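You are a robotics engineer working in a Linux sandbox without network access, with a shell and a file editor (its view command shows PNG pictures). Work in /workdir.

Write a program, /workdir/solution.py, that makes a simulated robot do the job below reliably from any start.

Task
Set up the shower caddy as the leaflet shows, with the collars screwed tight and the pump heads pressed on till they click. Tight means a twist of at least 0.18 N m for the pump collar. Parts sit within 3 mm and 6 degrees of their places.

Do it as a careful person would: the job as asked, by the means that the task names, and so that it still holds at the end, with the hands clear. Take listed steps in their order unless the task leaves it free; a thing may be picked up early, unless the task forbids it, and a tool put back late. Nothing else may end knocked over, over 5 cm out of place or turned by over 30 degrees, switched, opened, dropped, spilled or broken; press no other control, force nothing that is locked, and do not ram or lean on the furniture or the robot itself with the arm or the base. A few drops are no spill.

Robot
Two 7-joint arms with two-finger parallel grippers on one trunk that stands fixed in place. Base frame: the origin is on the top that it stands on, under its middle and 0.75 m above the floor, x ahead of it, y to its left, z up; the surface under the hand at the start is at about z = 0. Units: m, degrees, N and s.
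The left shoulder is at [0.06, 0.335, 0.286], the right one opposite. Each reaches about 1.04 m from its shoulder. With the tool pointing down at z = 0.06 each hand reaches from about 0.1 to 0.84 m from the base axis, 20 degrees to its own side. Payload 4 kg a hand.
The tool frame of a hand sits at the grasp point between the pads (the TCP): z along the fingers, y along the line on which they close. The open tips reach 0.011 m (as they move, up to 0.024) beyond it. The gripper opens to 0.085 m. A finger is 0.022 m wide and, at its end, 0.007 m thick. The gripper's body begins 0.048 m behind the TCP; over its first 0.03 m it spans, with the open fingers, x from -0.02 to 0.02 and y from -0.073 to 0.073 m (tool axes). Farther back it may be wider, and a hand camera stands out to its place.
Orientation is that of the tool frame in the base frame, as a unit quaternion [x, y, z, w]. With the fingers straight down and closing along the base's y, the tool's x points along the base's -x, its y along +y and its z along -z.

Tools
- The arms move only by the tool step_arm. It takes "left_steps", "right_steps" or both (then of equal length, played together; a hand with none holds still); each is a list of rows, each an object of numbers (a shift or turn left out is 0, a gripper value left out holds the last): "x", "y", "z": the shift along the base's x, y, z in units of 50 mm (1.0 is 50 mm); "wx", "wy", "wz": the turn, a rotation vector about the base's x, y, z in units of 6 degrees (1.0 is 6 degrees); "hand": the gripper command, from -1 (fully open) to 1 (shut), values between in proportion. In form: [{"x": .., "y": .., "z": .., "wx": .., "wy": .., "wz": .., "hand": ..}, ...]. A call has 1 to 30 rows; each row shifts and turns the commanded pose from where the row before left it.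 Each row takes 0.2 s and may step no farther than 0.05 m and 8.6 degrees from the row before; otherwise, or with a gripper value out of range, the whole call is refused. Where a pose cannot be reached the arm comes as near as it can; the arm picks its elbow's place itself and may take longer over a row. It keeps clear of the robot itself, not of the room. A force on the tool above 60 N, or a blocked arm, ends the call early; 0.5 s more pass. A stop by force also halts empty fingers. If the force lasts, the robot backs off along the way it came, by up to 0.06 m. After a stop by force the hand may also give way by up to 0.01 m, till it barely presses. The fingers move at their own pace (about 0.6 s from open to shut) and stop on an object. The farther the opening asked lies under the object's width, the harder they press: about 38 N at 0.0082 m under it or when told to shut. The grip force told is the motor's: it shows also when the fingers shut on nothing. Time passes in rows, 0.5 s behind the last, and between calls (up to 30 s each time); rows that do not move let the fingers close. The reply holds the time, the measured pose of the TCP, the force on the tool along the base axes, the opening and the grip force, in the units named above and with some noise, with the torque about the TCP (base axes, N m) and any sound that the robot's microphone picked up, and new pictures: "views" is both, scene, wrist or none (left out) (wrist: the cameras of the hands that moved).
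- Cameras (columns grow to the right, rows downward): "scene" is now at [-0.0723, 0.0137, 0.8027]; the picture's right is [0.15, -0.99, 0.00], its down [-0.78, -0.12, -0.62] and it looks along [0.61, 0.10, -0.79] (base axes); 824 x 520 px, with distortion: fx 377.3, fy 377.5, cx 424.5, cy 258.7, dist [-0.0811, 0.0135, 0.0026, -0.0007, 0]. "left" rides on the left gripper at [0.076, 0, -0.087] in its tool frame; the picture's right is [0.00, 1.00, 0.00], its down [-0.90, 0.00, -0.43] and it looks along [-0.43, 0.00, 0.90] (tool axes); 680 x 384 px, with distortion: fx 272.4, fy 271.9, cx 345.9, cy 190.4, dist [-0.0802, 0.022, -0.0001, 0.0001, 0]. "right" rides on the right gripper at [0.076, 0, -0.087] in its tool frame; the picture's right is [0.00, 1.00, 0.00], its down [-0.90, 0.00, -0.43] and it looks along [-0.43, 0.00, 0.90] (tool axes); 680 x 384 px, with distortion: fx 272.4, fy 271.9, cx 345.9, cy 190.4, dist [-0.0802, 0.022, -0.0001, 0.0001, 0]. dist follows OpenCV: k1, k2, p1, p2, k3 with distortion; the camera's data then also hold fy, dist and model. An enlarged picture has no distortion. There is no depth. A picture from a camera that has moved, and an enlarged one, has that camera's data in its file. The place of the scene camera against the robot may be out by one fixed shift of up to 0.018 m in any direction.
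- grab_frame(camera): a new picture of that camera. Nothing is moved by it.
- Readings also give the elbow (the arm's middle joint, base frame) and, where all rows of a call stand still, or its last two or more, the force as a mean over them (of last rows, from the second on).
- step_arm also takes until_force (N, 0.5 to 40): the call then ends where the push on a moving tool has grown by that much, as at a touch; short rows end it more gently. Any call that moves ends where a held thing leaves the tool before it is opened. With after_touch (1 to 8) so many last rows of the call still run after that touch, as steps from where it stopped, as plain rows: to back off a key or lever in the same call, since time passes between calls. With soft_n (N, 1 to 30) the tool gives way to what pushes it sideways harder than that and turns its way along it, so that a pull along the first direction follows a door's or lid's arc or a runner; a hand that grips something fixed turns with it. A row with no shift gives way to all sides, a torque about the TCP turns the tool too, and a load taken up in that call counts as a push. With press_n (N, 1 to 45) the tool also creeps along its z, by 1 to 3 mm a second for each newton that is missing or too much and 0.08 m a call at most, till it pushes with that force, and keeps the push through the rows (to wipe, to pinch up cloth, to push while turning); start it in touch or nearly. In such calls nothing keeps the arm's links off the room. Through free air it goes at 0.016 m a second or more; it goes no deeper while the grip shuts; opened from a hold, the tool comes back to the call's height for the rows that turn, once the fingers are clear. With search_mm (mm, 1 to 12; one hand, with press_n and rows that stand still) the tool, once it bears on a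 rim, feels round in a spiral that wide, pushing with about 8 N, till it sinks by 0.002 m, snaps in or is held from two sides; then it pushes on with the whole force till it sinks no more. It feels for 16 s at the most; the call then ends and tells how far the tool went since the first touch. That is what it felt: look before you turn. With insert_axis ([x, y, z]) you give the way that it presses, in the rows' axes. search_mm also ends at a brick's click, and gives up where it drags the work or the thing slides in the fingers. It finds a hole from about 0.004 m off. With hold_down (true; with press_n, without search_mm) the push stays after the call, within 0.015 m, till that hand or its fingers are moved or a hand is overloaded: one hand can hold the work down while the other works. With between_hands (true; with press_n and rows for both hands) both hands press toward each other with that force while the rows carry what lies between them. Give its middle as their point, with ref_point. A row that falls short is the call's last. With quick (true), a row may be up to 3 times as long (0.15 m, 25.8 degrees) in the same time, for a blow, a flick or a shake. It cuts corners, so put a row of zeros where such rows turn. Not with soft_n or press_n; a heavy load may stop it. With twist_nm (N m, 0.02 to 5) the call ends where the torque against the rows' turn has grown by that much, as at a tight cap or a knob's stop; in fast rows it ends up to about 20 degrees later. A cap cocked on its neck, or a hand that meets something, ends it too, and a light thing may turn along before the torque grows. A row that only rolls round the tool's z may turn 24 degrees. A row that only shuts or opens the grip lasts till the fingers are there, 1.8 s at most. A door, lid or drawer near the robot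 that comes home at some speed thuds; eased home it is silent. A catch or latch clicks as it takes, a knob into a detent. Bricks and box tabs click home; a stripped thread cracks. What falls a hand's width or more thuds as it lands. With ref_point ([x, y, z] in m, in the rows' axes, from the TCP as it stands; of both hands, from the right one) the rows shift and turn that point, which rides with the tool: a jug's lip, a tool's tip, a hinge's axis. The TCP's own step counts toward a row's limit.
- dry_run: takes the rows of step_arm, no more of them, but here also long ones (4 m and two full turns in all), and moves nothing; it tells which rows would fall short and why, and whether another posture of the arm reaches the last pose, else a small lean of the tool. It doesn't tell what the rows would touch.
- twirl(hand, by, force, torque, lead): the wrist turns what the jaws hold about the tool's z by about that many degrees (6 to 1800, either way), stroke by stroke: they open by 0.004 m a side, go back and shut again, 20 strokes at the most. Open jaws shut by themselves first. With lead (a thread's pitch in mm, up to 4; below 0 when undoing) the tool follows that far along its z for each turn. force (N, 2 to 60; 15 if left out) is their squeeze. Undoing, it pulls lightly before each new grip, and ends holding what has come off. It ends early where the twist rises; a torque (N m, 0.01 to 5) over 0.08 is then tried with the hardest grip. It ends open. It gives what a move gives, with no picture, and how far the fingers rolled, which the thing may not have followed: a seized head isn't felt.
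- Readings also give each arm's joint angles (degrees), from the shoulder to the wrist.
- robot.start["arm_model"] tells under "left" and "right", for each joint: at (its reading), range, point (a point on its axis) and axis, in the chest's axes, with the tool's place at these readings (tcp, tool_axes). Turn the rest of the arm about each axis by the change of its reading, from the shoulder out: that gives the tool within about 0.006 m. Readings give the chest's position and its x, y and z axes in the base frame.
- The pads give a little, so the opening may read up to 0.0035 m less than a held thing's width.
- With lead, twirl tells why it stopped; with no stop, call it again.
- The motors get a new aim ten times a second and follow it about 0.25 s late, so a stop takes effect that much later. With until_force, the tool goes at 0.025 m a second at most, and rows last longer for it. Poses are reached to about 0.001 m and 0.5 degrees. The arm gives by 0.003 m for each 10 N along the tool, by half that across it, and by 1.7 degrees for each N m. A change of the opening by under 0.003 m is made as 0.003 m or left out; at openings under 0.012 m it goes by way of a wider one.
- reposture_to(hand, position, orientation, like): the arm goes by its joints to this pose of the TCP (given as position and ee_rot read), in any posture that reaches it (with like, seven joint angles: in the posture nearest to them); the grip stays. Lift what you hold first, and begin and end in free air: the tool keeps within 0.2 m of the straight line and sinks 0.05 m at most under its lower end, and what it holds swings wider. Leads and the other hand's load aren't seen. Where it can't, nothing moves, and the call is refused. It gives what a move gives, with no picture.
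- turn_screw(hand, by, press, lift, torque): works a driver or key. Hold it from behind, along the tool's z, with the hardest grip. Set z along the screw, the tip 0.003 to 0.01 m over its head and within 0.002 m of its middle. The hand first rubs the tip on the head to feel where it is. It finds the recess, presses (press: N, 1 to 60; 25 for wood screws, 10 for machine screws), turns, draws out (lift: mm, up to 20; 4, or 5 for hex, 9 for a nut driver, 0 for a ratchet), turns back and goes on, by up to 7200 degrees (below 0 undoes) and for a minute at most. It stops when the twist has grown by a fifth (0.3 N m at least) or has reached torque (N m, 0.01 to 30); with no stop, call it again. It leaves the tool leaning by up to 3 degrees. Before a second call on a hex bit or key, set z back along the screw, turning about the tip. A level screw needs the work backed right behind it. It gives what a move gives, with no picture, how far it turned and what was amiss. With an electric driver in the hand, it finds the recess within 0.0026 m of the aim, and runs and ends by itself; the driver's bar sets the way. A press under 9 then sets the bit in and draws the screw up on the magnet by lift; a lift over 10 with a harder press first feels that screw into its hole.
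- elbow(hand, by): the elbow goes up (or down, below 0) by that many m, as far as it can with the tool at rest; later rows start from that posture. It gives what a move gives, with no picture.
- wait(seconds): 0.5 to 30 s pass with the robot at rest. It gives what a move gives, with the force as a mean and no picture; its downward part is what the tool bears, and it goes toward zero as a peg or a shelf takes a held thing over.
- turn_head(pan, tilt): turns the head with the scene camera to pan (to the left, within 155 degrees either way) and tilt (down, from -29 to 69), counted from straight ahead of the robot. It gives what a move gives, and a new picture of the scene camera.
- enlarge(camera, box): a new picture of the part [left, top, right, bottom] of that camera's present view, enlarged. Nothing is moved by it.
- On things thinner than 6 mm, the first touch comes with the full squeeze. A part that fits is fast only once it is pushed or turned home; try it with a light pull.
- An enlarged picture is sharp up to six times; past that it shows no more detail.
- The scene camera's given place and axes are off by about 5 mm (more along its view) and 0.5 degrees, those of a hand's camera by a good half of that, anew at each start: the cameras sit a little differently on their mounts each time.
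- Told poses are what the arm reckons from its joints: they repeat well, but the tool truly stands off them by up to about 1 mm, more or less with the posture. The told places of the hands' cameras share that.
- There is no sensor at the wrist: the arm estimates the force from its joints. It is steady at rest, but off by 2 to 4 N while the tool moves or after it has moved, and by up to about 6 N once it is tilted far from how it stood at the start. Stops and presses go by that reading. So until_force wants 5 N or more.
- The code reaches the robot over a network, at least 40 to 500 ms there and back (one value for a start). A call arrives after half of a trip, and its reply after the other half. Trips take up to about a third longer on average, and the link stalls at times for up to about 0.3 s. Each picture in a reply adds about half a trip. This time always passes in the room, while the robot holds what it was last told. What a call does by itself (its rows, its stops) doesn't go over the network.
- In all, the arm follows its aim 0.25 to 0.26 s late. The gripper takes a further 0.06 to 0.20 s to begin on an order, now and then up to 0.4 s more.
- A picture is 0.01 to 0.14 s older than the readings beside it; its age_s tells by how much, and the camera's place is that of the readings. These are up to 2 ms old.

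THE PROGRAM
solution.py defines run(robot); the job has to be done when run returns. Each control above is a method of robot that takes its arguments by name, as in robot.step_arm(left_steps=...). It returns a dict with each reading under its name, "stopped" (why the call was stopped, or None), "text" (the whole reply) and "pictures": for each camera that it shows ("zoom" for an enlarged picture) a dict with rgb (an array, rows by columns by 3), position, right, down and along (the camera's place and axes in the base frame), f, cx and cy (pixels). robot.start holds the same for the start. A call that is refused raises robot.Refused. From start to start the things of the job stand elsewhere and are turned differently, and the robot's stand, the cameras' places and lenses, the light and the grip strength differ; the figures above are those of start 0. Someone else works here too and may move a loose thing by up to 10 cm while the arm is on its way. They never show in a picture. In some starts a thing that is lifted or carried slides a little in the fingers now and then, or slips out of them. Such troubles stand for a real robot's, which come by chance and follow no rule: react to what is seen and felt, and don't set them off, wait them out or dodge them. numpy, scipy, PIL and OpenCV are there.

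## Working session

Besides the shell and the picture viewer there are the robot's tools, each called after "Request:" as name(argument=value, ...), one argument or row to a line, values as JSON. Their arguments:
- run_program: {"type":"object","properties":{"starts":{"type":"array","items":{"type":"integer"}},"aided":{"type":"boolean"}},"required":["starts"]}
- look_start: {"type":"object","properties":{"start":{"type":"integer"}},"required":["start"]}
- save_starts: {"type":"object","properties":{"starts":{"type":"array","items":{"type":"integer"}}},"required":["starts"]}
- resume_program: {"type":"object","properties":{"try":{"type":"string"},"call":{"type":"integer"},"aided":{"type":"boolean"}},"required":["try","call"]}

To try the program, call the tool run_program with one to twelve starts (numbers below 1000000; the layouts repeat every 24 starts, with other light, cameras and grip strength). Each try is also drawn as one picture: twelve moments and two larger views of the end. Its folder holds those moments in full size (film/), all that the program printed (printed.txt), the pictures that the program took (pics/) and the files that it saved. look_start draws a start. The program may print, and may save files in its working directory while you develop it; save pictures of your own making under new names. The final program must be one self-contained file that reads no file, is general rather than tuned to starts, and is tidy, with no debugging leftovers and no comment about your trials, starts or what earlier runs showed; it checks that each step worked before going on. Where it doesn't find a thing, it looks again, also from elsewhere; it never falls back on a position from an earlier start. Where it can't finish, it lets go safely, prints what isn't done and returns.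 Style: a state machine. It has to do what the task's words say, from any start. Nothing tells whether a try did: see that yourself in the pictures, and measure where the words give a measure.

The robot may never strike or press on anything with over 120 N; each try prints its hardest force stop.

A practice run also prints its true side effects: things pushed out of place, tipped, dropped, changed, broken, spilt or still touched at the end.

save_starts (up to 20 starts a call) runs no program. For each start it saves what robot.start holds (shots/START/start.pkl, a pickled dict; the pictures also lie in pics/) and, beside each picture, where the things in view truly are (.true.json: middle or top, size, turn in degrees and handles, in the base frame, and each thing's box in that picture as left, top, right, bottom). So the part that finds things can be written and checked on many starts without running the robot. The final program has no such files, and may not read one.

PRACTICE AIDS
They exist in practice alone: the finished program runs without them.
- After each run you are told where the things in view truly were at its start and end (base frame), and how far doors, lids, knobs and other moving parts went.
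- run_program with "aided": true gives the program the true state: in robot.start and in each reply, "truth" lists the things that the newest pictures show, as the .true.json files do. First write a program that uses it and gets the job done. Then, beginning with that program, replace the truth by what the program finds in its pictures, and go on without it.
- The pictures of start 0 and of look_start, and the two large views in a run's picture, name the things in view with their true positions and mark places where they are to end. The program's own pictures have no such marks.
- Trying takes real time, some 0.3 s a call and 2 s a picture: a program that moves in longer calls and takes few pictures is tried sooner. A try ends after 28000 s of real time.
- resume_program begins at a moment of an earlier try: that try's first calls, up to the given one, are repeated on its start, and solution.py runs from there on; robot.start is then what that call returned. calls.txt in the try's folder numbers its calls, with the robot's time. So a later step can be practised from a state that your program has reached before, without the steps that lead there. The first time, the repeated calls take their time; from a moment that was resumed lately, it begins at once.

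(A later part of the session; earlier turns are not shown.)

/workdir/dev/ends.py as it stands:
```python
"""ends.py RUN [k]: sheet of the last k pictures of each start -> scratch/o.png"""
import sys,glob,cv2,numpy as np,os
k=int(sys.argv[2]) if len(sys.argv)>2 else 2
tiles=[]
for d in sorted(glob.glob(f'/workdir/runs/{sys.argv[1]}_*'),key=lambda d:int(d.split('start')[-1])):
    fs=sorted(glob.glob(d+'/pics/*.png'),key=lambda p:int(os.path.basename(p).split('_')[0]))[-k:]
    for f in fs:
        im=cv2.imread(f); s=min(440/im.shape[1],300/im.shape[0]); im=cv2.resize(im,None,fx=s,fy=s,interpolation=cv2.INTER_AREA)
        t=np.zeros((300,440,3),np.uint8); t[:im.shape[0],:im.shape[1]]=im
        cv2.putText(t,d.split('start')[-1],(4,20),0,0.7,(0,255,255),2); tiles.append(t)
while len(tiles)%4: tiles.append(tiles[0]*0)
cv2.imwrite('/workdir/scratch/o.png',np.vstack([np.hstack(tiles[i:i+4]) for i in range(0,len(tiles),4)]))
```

View /workdir/scratch/o.png

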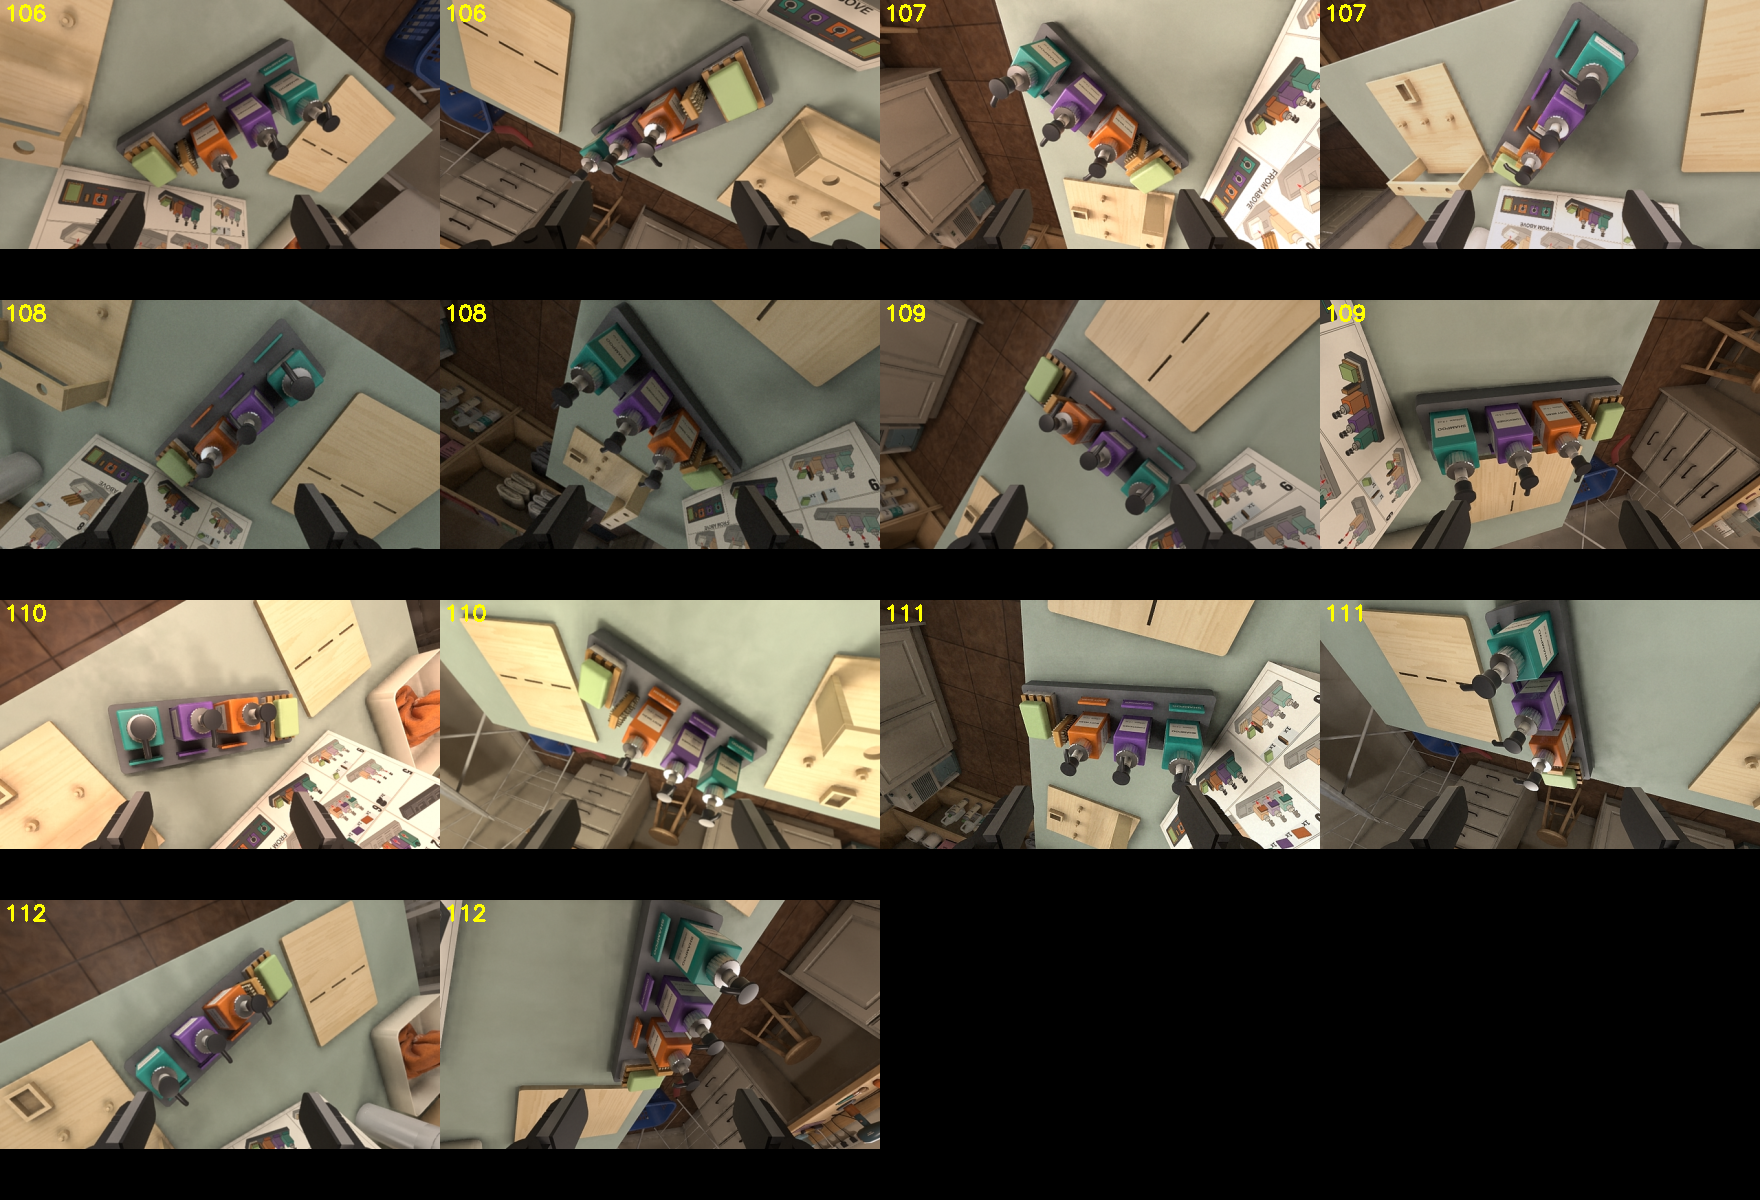

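Request:
run_program(
  starts=[113,114,115,116,117,118,119],
)

```text
start 113: the program ran to its end; ended at 1397 s after 545 calls; force stops 0; side effects: none; picture: runs/038_start113/film.png
truly, at the start (base frame, m): shower caddy middle [0.557, 0.016, 0.015], turned 160.0 degrees; refill bottle middle [0.689, -0.329, 0.068], turned 135.0 degrees; pump tube middle [0.29, 0.071, 0.084], turned 135.0 degrees; name plate middle [0.689, -0.223, 0.021], turned 135.0 degrees; refill bottle middle [0.622, -0.29, 0.068], turned -115.0 degrees; pump tube middle [0.237, 0.124, 0.084], turned 135.0 degrees; name plate middle [0.795, -0.329, 0.021], turned 135.0 degrees; refill bottle middle [0.744, -0.402, 0.068], turned 16.0 degrees; pump tube middle [0.184, 0.177, 0.084], turned 135.0 degrees; name plate middle [0.742, -0.276, 0.021], turned 135.0 degrees; drip dish middle [0.901, -0.297, 0.021], turned -109.0 degrees; soap grid middle [0.803, -0.209, 0.02], turned 135.0 degrees; olive soap middle [0.75, -0.156, 0.023], turned 135.0 degrees; hand brush middle [0.323, 0.336, 0.054], turned -16.0 degrees; pump collar middle [0.449, 0.217, 0.019], turned 27.0 degrees; pump head middle [0.386, 0.166, 0.032], turned 135.0 degrees
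truly, at the end (base frame, m): shower caddy middle [0.557, 0.014, 0.015], turned 160.0 degrees; refill bottle middle [0.672, -0.043, 0.064], turned -109.0 degrees; pump tube middle [0.672, -0.044, 0.086], turned 101.0 degrees; name plate middle [0.689, 0.005, 0.035], turned 160.0 degrees; refill bottle middle [0.602, -0.018, 0.064], turned -109.0 degrees; pump tube middle [0.602, -0.018, 0.086], turned 85.0 degrees; name plate middle [0.619, 0.03, 0.035], turned -20.0 degrees; refill bottle middle [0.531, 0.007, 0.064], turned -19.0 degrees; pump tube middle [0.531, 0.007, 0.086], turned 77.0 degrees; name plate middle [0.548, 0.055, 0.035], turned -19.0 degrees; drip dish middle [0.435, 0.056, 0.033], turned -20.0 degrees; soap grid middle [0.435, 0.056, 0.045], turned 160.0 degrees; olive soap middle [0.437, 0.056, 0.063], turned 161.0 degrees; hand brush middle [0.483, 0.024, 0.052], turned 161.0 degrees; pump collar middle [0.672, -0.043, 0.115], turned -5.0 degrees; pump head middle [0.676, -0.034, 0.155], turned 161.0 degrees
teal plate: it had to be put down
soap: it is off the middle
soap: it is off the middle
the caddy is set up

start 114: the program ran to its end; ended at 1367 s after 505 calls; force stops 0; side effects: none; picture: runs/038_start114/film.png
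truly, at the start (base frame, m): shower caddy middle [0.51, -0.027, 0.015], turned -107.0 degrees; refill bottle middle [0.678, -0.34, 0.068], turned -158.0 degrees; pump tube middle [0.29, 0.071, 0.084], turned 135.0 degrees; name plate middle [0.689, -0.223, 0.021], turned 135.0 degrees; refill bottle middle [0.499, -0.245, 0.025], turned -107.0 degrees; pump tube middle [0.237, 0.124, 0.084], turned 135.0 degrees; name plate middle [0.795, -0.329, 0.021], turned 135.0 degrees; refill bottle middle [0.742, -0.382, 0.068], turned 135.0 degrees; pump tube middle [0.184, 0.177, 0.084], turned 135.0 degrees; name plate middle [0.742, -0.276, 0.021], turned 135.0 degrees; drip dish middle [0.877, -0.28, 0.023], turned -62.0 degrees; soap grid middle [0.803, -0.209, 0.02], turned 135.0 degrees; olive soap middle [0.779, -0.11, 0.023], turned 78.0 degrees; hand brush middle [0.302, 0.33, 0.054], turned 44.0 degrees; pump collar middle [0.429, 0.206, 0.019], turned 121.0 degrees; pump head middle [0.386, 0.166, 0.032], turned 135.0 degrees
truly, at the end (base frame, m): shower caddy middle [0.51, -0.027, 0.015], turned -107.0 degrees; refill bottle middle [0.561, 0.091, 0.064], turned -106.0 degrees; pump tube middle [0.561, 0.091, 0.086], turned 119.0 degrees; name plate middle [0.512, 0.106, 0.035], turned 73.0 degrees; refill bottle middle [0.54, 0.02, 0.064], turned 164.0 degrees; pump tube middle [0.539, 0.02, 0.086], turned 87.0 degrees; name plate middle [0.49, 0.034, 0.035], turned 74.0 degrees; refill bottle middle [0.518, -0.052, 0.064], turned -106.0 degrees; pump tube middle [0.519, -0.052, 0.086], turned 69.0 degrees; name plate middle [0.469, -0.038, 0.035], turned 73.0 degrees; drip dish middle [0.474, -0.15, 0.033], turned -107.0 degrees; soap grid middle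 [0.474, -0.15, 0.045], turned 73.0 degrees; olive soap middle [0.474, -0.15, 0.063], turned 73.0 degrees; hand brush middle [0.503, -0.101, 0.052], turned 72.0 degrees; pump collar middle [0.561, 0.091, 0.115], turned 94.0 degrees; pump head middle [0.551, 0.094, 0.155], turned -107.0 degrees
collar: it is not where it was
the caddy is set up

start 115: the program ran to its end; ended at 1526 s after 511 calls; force stops 0; side effects: none; picture: runs/038_start115/film.png
truly, at the start (base frame, m): shower caddy middle [0.52, -0.075, 0.015], turned 134.0 degrees; refill bottle middle [0.63, -0.416, 0.025], turned 134.0 degrees; pump tube middle [0.271, 0.059, 0.084], turned 132.0 degrees; name plate middle [0.69, -0.223, 0.021], turned 136.0 degrees; refill bottle middle [0.62, -0.29, 0.068], turned -42.0 degrees; pump tube middle [0.22, 0.115, 0.084], turned 132.0 degrees; name plate middle [0.797, -0.328, 0.021], turned 136.0 degrees; refill bottle middle [0.767, -0.402, 0.068], turned -52.0 degrees; pump tube middle [0.17, 0.171, 0.084], turned 132.0 degrees; name plate middle [0.744, -0.275, 0.021], turned 136.0 degrees; drip dish middle [0.915, -0.245, 0.023], turned -74.0 degrees; soap grid middle [0.803, -0.188, 0.02], turned 158.0 degrees; olive soap middle [0.747, -0.1, 0.022], turned -85.0 degrees; hand brush middle [0.312, 0.302, 0.054], turned 96.0 degrees; pump collar middle [0.401, 0.216, 0.019], turned 142.0 degrees; pump head middle [0.371, 0.15, 0.032], turned 132.0 degrees
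truly, at the end (base frame, m): shower caddy middle [0.52, -0.075, 0.015], turned 134.0 degrees; refill bottle middle [0.599, -0.176, 0.064], turned -135.0 degrees; pump tube middle [0.599, -0.176, 0.086], turned 88.0 degrees; name plate middle [0.636, -0.141, 0.035], turned -46.0 degrees; refill bottle middle [0.546, -0.123, 0.064], turned -135.0 degrees; pump tube middle [0.546, -0.123, 0.086], turned 90.0 degrees; name plate middle [0.583, -0.088, 0.035], turned -46.0 degrees; refill bottle middle [0.493, -0.069, 0.064], turned -136.0 degrees; pump tube middle [0.493, -0.07, 0.086], turned 43.0 degrees; name plate middle [0.53, -0.033, 0.035], turned -46.0 degrees; drip dish middle [0.431, 0.017, 0.033], turned -45.0 degrees; soap grid middle [0.431, 0.017, 0.045], turned 135.0 degrees; olive soap middle [0.431, 0.018, 0.063], turned -46.0 degrees; hand brush middle [0.458, -0.033, 0.052], turned 135.0 degrees; pump collar middle [0.599, -0.176, 0.115], turned 36.0 degrees; pump head middle [0.606, -0.168, 0.155], turned 135.0 degrees
the caddy is set up

start 116: the program ran to its end; ended at 1342 s after 502 calls; force stops 0; side effects: none; picture: runs/038_start116/film.png
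truly, at the start (base frame, m): shower caddy middle [0.486, -0.088, 0.015], turned -21.0 degrees; refill bottle middle [0.396, -0.358, 0.068], turned 85.0 degrees; pump tube middle [0.426, 0.192, 0.084], turned 95.0 degrees; name plate middle [0.477, -0.289, 0.021], turned 85.0 degrees; refill bottle middle [0.402, -0.283, 0.068], turned 85.0 degrees; pump tube middle [0.42, 0.266, 0.084], turned 95.0 degrees; name plate middle [0.465, -0.439, 0.021], turned 85.0 degrees; refill bottle middle [0.412, -0.448, 0.068], turned -138.0 degrees; pump tube middle [0.413, 0.341, 0.084], turned 95.0 degrees; name plate middle [0.471, -0.364, 0.021], turned 85.0 degrees; drip dish middle [0.569, -0.492, 0.022], turned 118.0 degrees; soap grid middle [0.54, -0.366, 0.02], turned 101.0 degrees; olive soap middle [0.639, -0.278, 0.022], turned 71.0 degrees; hand brush middle [0.472, 0.248, 0.054], turned -151.0 degrees; pump collar middle [0.491, 0.197, 0.019], turned 95.0 degrees; pump head middle [0.561, 0.203, 0.032], turned 95.0 degrees
truly, at the end (base frame, m): shower caddy middle [0.485, -0.089, 0.015], turned -21.0 degrees; refill bottle middle [0.371, -0.029, 0.064], turned -111.0 degrees; pump tube middle [0.372, -0.029, 0.086], turned 86.0 degrees; name plate middle [0.352, -0.077, 0.035], turned 159.0 degrees; refill bottle middle [0.44, -0.056, 0.064], turned 69.0 degrees; pump tube middle [0.441, -0.056, 0.086], turned 69.0 degrees; name plate middle [0.423, -0.104, 0.035], turned -22.0 degrees; refill bottle middle [0.511, -0.083, 0.064], turned -111.0 degrees; pump tube middle [0.512, -0.082, 0.086], turned 53.0 degrees; name plate middle [0.492, -0.131, 0.035], turned -21.0 degrees; drip dish middle [0.604, -0.135, 0.033], turned 159.0 degrees; soap grid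 middle [0.604, -0.134, 0.045], turned 159.0 degrees; olive soap middle [0.604, -0.134, 0.063], turned 159.0 degrees; hand brush middle [0.559, -0.101, 0.052], turned 159.0 degrees; pump collar middle [0.511, -0.083, 0.115], turned -43.0 degrees; pump head middle [0.508, -0.092, 0.155], turned -21.0 degrees
soap: it is off the middle
the caddy is set up

start 117: the program ran to its end; ended at 1227 s after 500 calls; force stops 0; side effects: none; picture: runs/038_start117/film.png
truly, at the start (base frame, m): shower caddy middle [0.489, -0.07, 0.015], turned 132.0 degrees; refill bottle middle [0.684, -0.332, 0.068], turned 136.0 degrees; pump tube middle [0.282, 0.062, 0.084], turned 136.0 degrees; name plate middle [0.682, -0.226, 0.021], turned 136.0 degrees; refill bottle middle [0.61, -0.261, 0.068], turned 29.0 degrees; pump tube middle [0.229, 0.114, 0.084], turned 136.0 degrees; name plate middle [0.79, -0.329, 0.021], turned 136.0 degrees; refill bottle middle [0.752, -0.406, 0.068], turned -110.0 degrees; pump tube middle [0.175, 0.167, 0.084], turned 136.0 degrees; name plate middle [0.736, -0.277, 0.021], turned 136.0 degrees; drip dish middle [0.866, -0.262, 0.023], turned 151.0 degrees; soap grid middle [0.794, -0.209, 0.02], turned 136.0 degrees; olive soap middle [0.784, -0.096, 0.021], turned -74.0 degrees; hand brush middle [0.321, 0.287, 0.054], turned 125.0 degrees; pump collar middle [0.478, 0.207, 0.014], turned 92.0 degrees; pump head middle [0.377, 0.158, 0.032], turned 136.0 degrees
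truly, at the end (base frame, m): shower caddy middle [0.488, -0.072, 0.015], turned 132.0 degrees; refill bottle middle [0.563, -0.176, 0.064], turned -138.0 degrees; pump tube middle [0.564, -0.176, 0.086], turned 88.0 degrees; name plate middle [0.601, -0.142, 0.035], turned -48.0 degrees; refill bottle middle [0.513, -0.121, 0.064], turned -48.0 degrees; pump tube middle [0.514, -0.12, 0.086], turned 87.0 degrees; name plate middle [0.55, -0.087, 0.035], turned -48.0 degrees; refill bottle middle [0.462, -0.066, 0.064], turned -137.0 degrees; pump tube middle [0.462, -0.065, 0.086], turned 59.0 degrees; name plate middle [0.5, -0.031, 0.035], turned -48.0 degrees; drip dish middle [0.402, 0.023, 0.033], turned -48.0 degrees; soap grid middle [0.402, 0.023, 0.045], turned 133.0 degrees; olive soap middle [0.402, 0.023, 0.063], turned -47.0 degrees; hand brush middle [0.428, -0.028, 0.052], turned 132.0 degrees; pump collar middle [0.563, -0.176, 0.115], turned 61.0 degrees; pump head middle [0.571, -0.169, 0.155], turned 133.0 degrees
the caddy is set up

start 118: the program ran to its end; ended at 1319 s after 496 calls; force stops 0; side effects: none; picture: runs/038_start118/film.png
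truly, at the start (base frame, m): shower caddy middle [0.501, -0.13, 0.015], turned -162.0 degrees; refill bottle middle [0.369, -0.374, 0.068], turned -78.0 degrees; pump tube middle [0.405, 0.195, 0.084], turned 90.0 degrees; name plate middle [0.465, -0.301, 0.021], turned 86.0 degrees; refill bottle middle [0.39, -0.296, 0.068], turned 86.0 degrees; pump tube middle [0.405, 0.27, 0.084], turned 90.0 degrees; name plate middle [0.456, -0.451, 0.021], turned 86.0 degrees; refill bottle middle [0.402, -0.468, 0.068], turned 76.0 degrees; pump tube middle [0.405, 0.345, 0.084], turned 90.0 degrees; name plate middle [0.46, -0.376, 0.021], turned 86.0 degrees; drip dish middle [0.546, -0.456, 0.023], turned 86.0 degrees; soap grid middle [0.551, -0.376, 0.02], turned 86.0 degrees; olive soap middle [0.555, -0.301, 0.023], turned 86.0 degrees; hand brush middle [0.611, 0.353, 0.054], turned 60.0 degrees; pump collar middle [0.625, 0.222, 0.019], turned 172.0 degrees; pump head middle [0.54, 0.195, 0.032], turned 90.0 degrees
truly, at the end (base frame, m): shower caddy middle [0.498, -0.135, 0.015], turned -165.0 degrees; refill bottle middle [0.625, -0.116, 0.064], turned -75.0 degrees; pump tube middle [0.625, -0.117, 0.086], turned 45.0 degrees; name plate middle [0.612, -0.067, 0.035], turned -165.0 degrees; refill bottle middle [0.553, -0.136, 0.064], turned 106.0 degrees; pump tube middle [0.553, -0.135, 0.086], turned 46.0 degrees; name plate middle [0.54, -0.086, 0.035], turned -165.0 degrees; refill bottle middle [0.481, -0.155, 0.064], turned 106.0 degrees; pump tube middle [0.481, -0.155, 0.086], turned 50.0 degrees; name plate middle [0.467, -0.106, 0.035], turned -165.0 degrees; drip dish middle [0.374, -0.168, 0.033], turned -165.0 degrees; soap grid middle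 [0.374, -0.167, 0.045], turned -165.0 degrees; olive soap middle [0.374, -0.168, 0.063], turned -165.0 degrees; hand brush middle [0.432, -0.169, 0.052], turned -165.0 degrees; pump collar middle [0.625, -0.116, 0.115], turned 161.0 degrees; pump head middle [0.478, -0.145, 0.155], turned -165.0 degrees
the caddy is set up

start 119: the program ran to its end; ended at 1228 s after 490 calls; force stops 0; side effects: none; picture: runs/038_start119/film.png
truly, at the start (base frame, m): shower caddy middle [0.466, -0.05, 0.015], turned 135.0 degrees; refill bottle middle [0.471, -0.379, 0.068], turned 98.0 degrees; pump tube middle [0.41, 0.194, 0.084], turned 88.0 degrees; name plate middle [0.515, -0.302, 0.021], turned 90.0 degrees; refill bottle middle [0.44, -0.302, 0.068], turned 90.0 degrees; pump tube middle [0.412, 0.269, 0.084], turned 88.0 degrees; name plate middle [0.515, -0.452, 0.021], turned 90.0 degrees; refill bottle middle [0.362, -0.533, 0.025], turned -53.0 degrees; pump tube middle [0.414, 0.344, 0.084], turned 88.0 degrees; name plate middle [0.515, -0.377, 0.021], turned 90.0 degrees; drip dish middle [0.597, -0.495, 0.023], turned -66.0 degrees; soap grid middle [0.605, -0.372, 0.02], turned 90.0 degrees; olive soap middle [0.617, -0.274, 0.023], turned -56.0 degrees; hand brush middle [0.607, 0.264, 0.054], turned 88.0 degrees; pump collar middle [0.477, 0.215, 0.019], turned -77.0 degrees; pump head middle [0.545, 0.19, 0.032], turned 88.0 degrees
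truly, at the end (base frame, m): shower caddy middle [0.465, -0.05, 0.015], turned 135.0 degrees; refill bottle middle [0.545, -0.151, 0.064], turned -134.0 degrees; pump tube middle [0.545, -0.152, 0.086], turned 59.0 degrees; name plate middle [0.581, -0.116, 0.035], turned 135.0 degrees; refill bottle middle [0.492, -0.098, 0.064], turned 45.0 degrees; pump tube middle [0.439, -0.045, 0.086], turned 62.0 degrees; name plate middle [0.528, -0.062, 0.035], turned 135.0 degrees; refill bottle middle [0.439, -0.045, 0.064], turned -135.0 degrees; pump tube middle [0.492, -0.098, 0.086], turned 44.0 degrees; name plate middle [0.476, -0.01, 0.035], turned 135.0 degrees; drip dish middle [0.375, 0.04, 0.033], turned -45.0 degrees; soap grid middle [0.375, 0.04, 0.045], turned 135.0 degrees; olive soap middle [0.375, 0.041, 0.063], turned -45.0 degrees; hand brush middle [0.403, -0.009, 0.052], turned 137.0 degrees; pump collar middle [0.492, -0.098, 0.115], turned -133.0 degrees; pump head middle [0.552, -0.144, 0.155], turned 135.0 degrees
the caddy is set up
```

```bash
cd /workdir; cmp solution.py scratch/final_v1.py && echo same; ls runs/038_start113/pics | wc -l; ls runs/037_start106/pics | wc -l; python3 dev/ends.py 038
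```

```text
same
352
348
```

View /workdir/scratch/o.png

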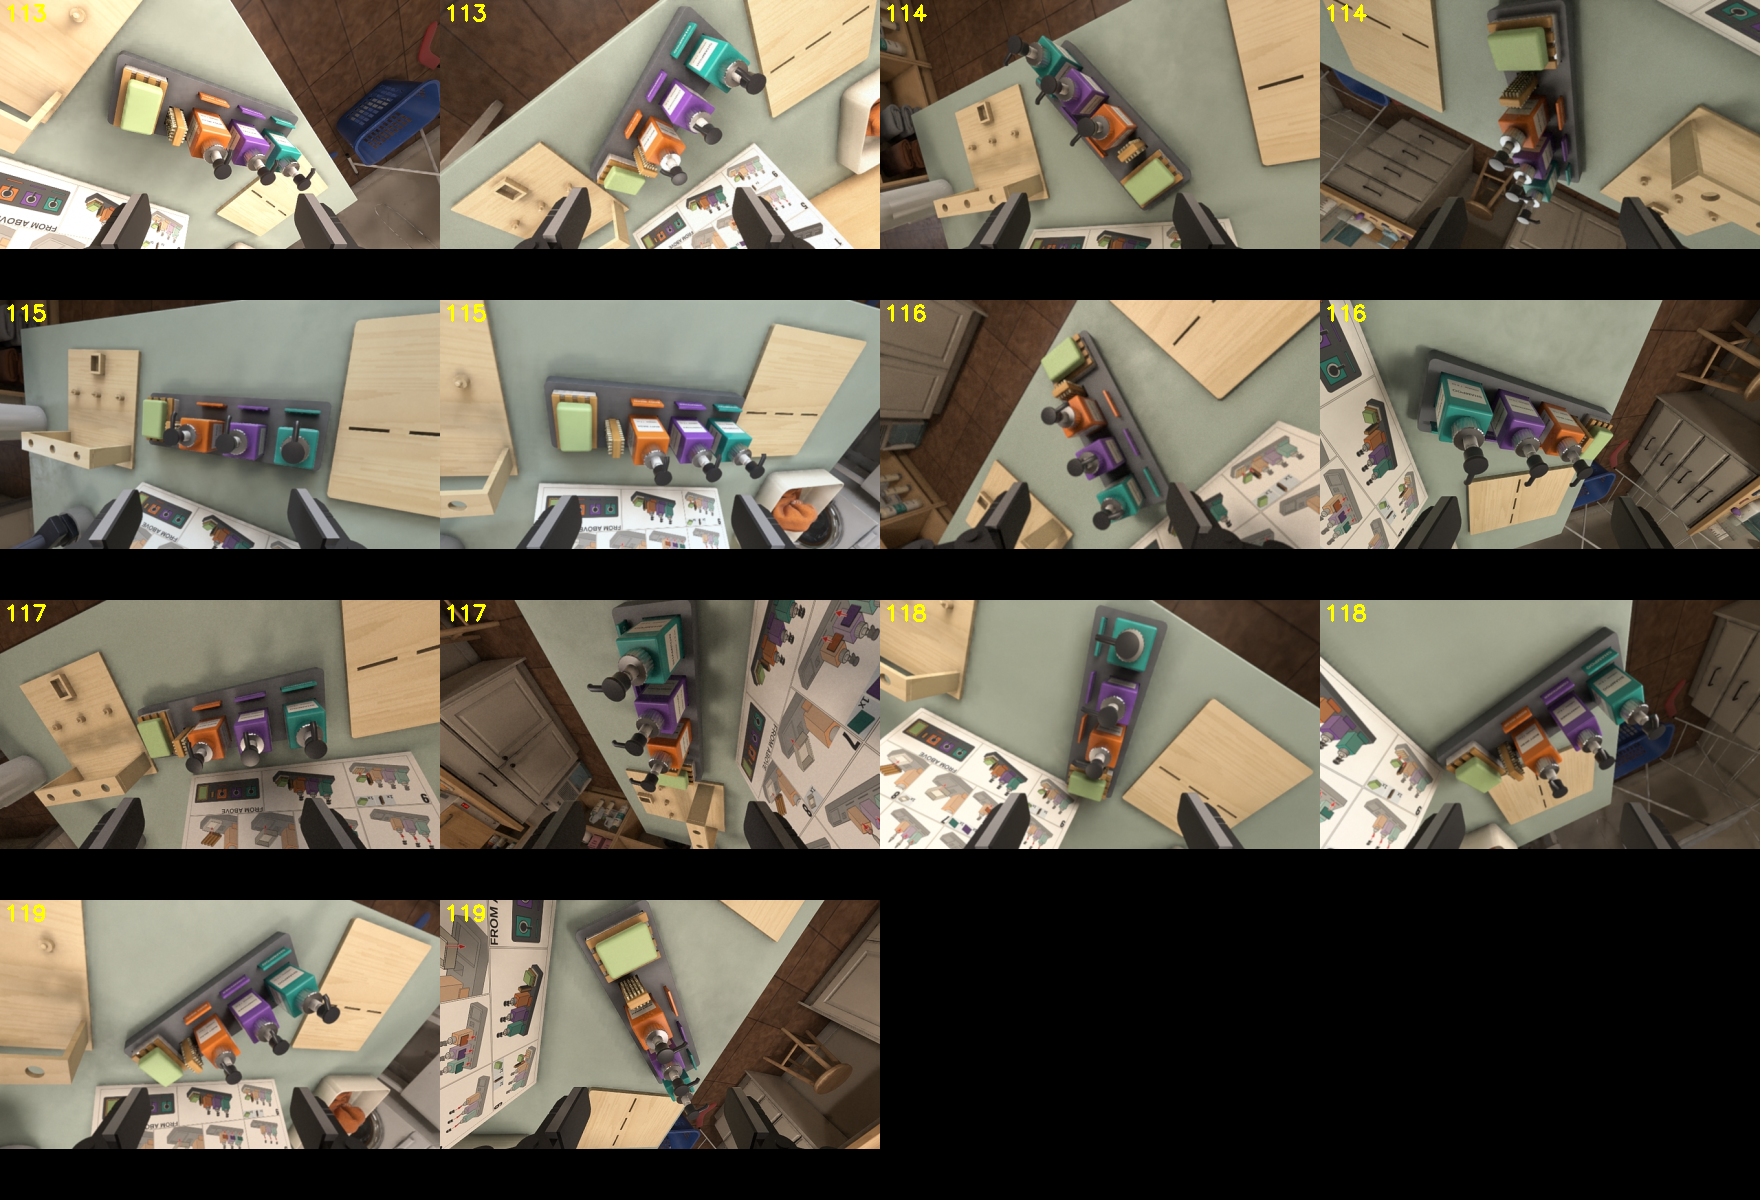

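```bash
cd /workdir && cmp solution.py scratch/final_v1.py && echo same && wc -l solution.py && ls
```

```text
same
2885 solution.py
__pycache__
build.sh
dev
pics
runs
scratch
shots
solution.py
src
start0
```

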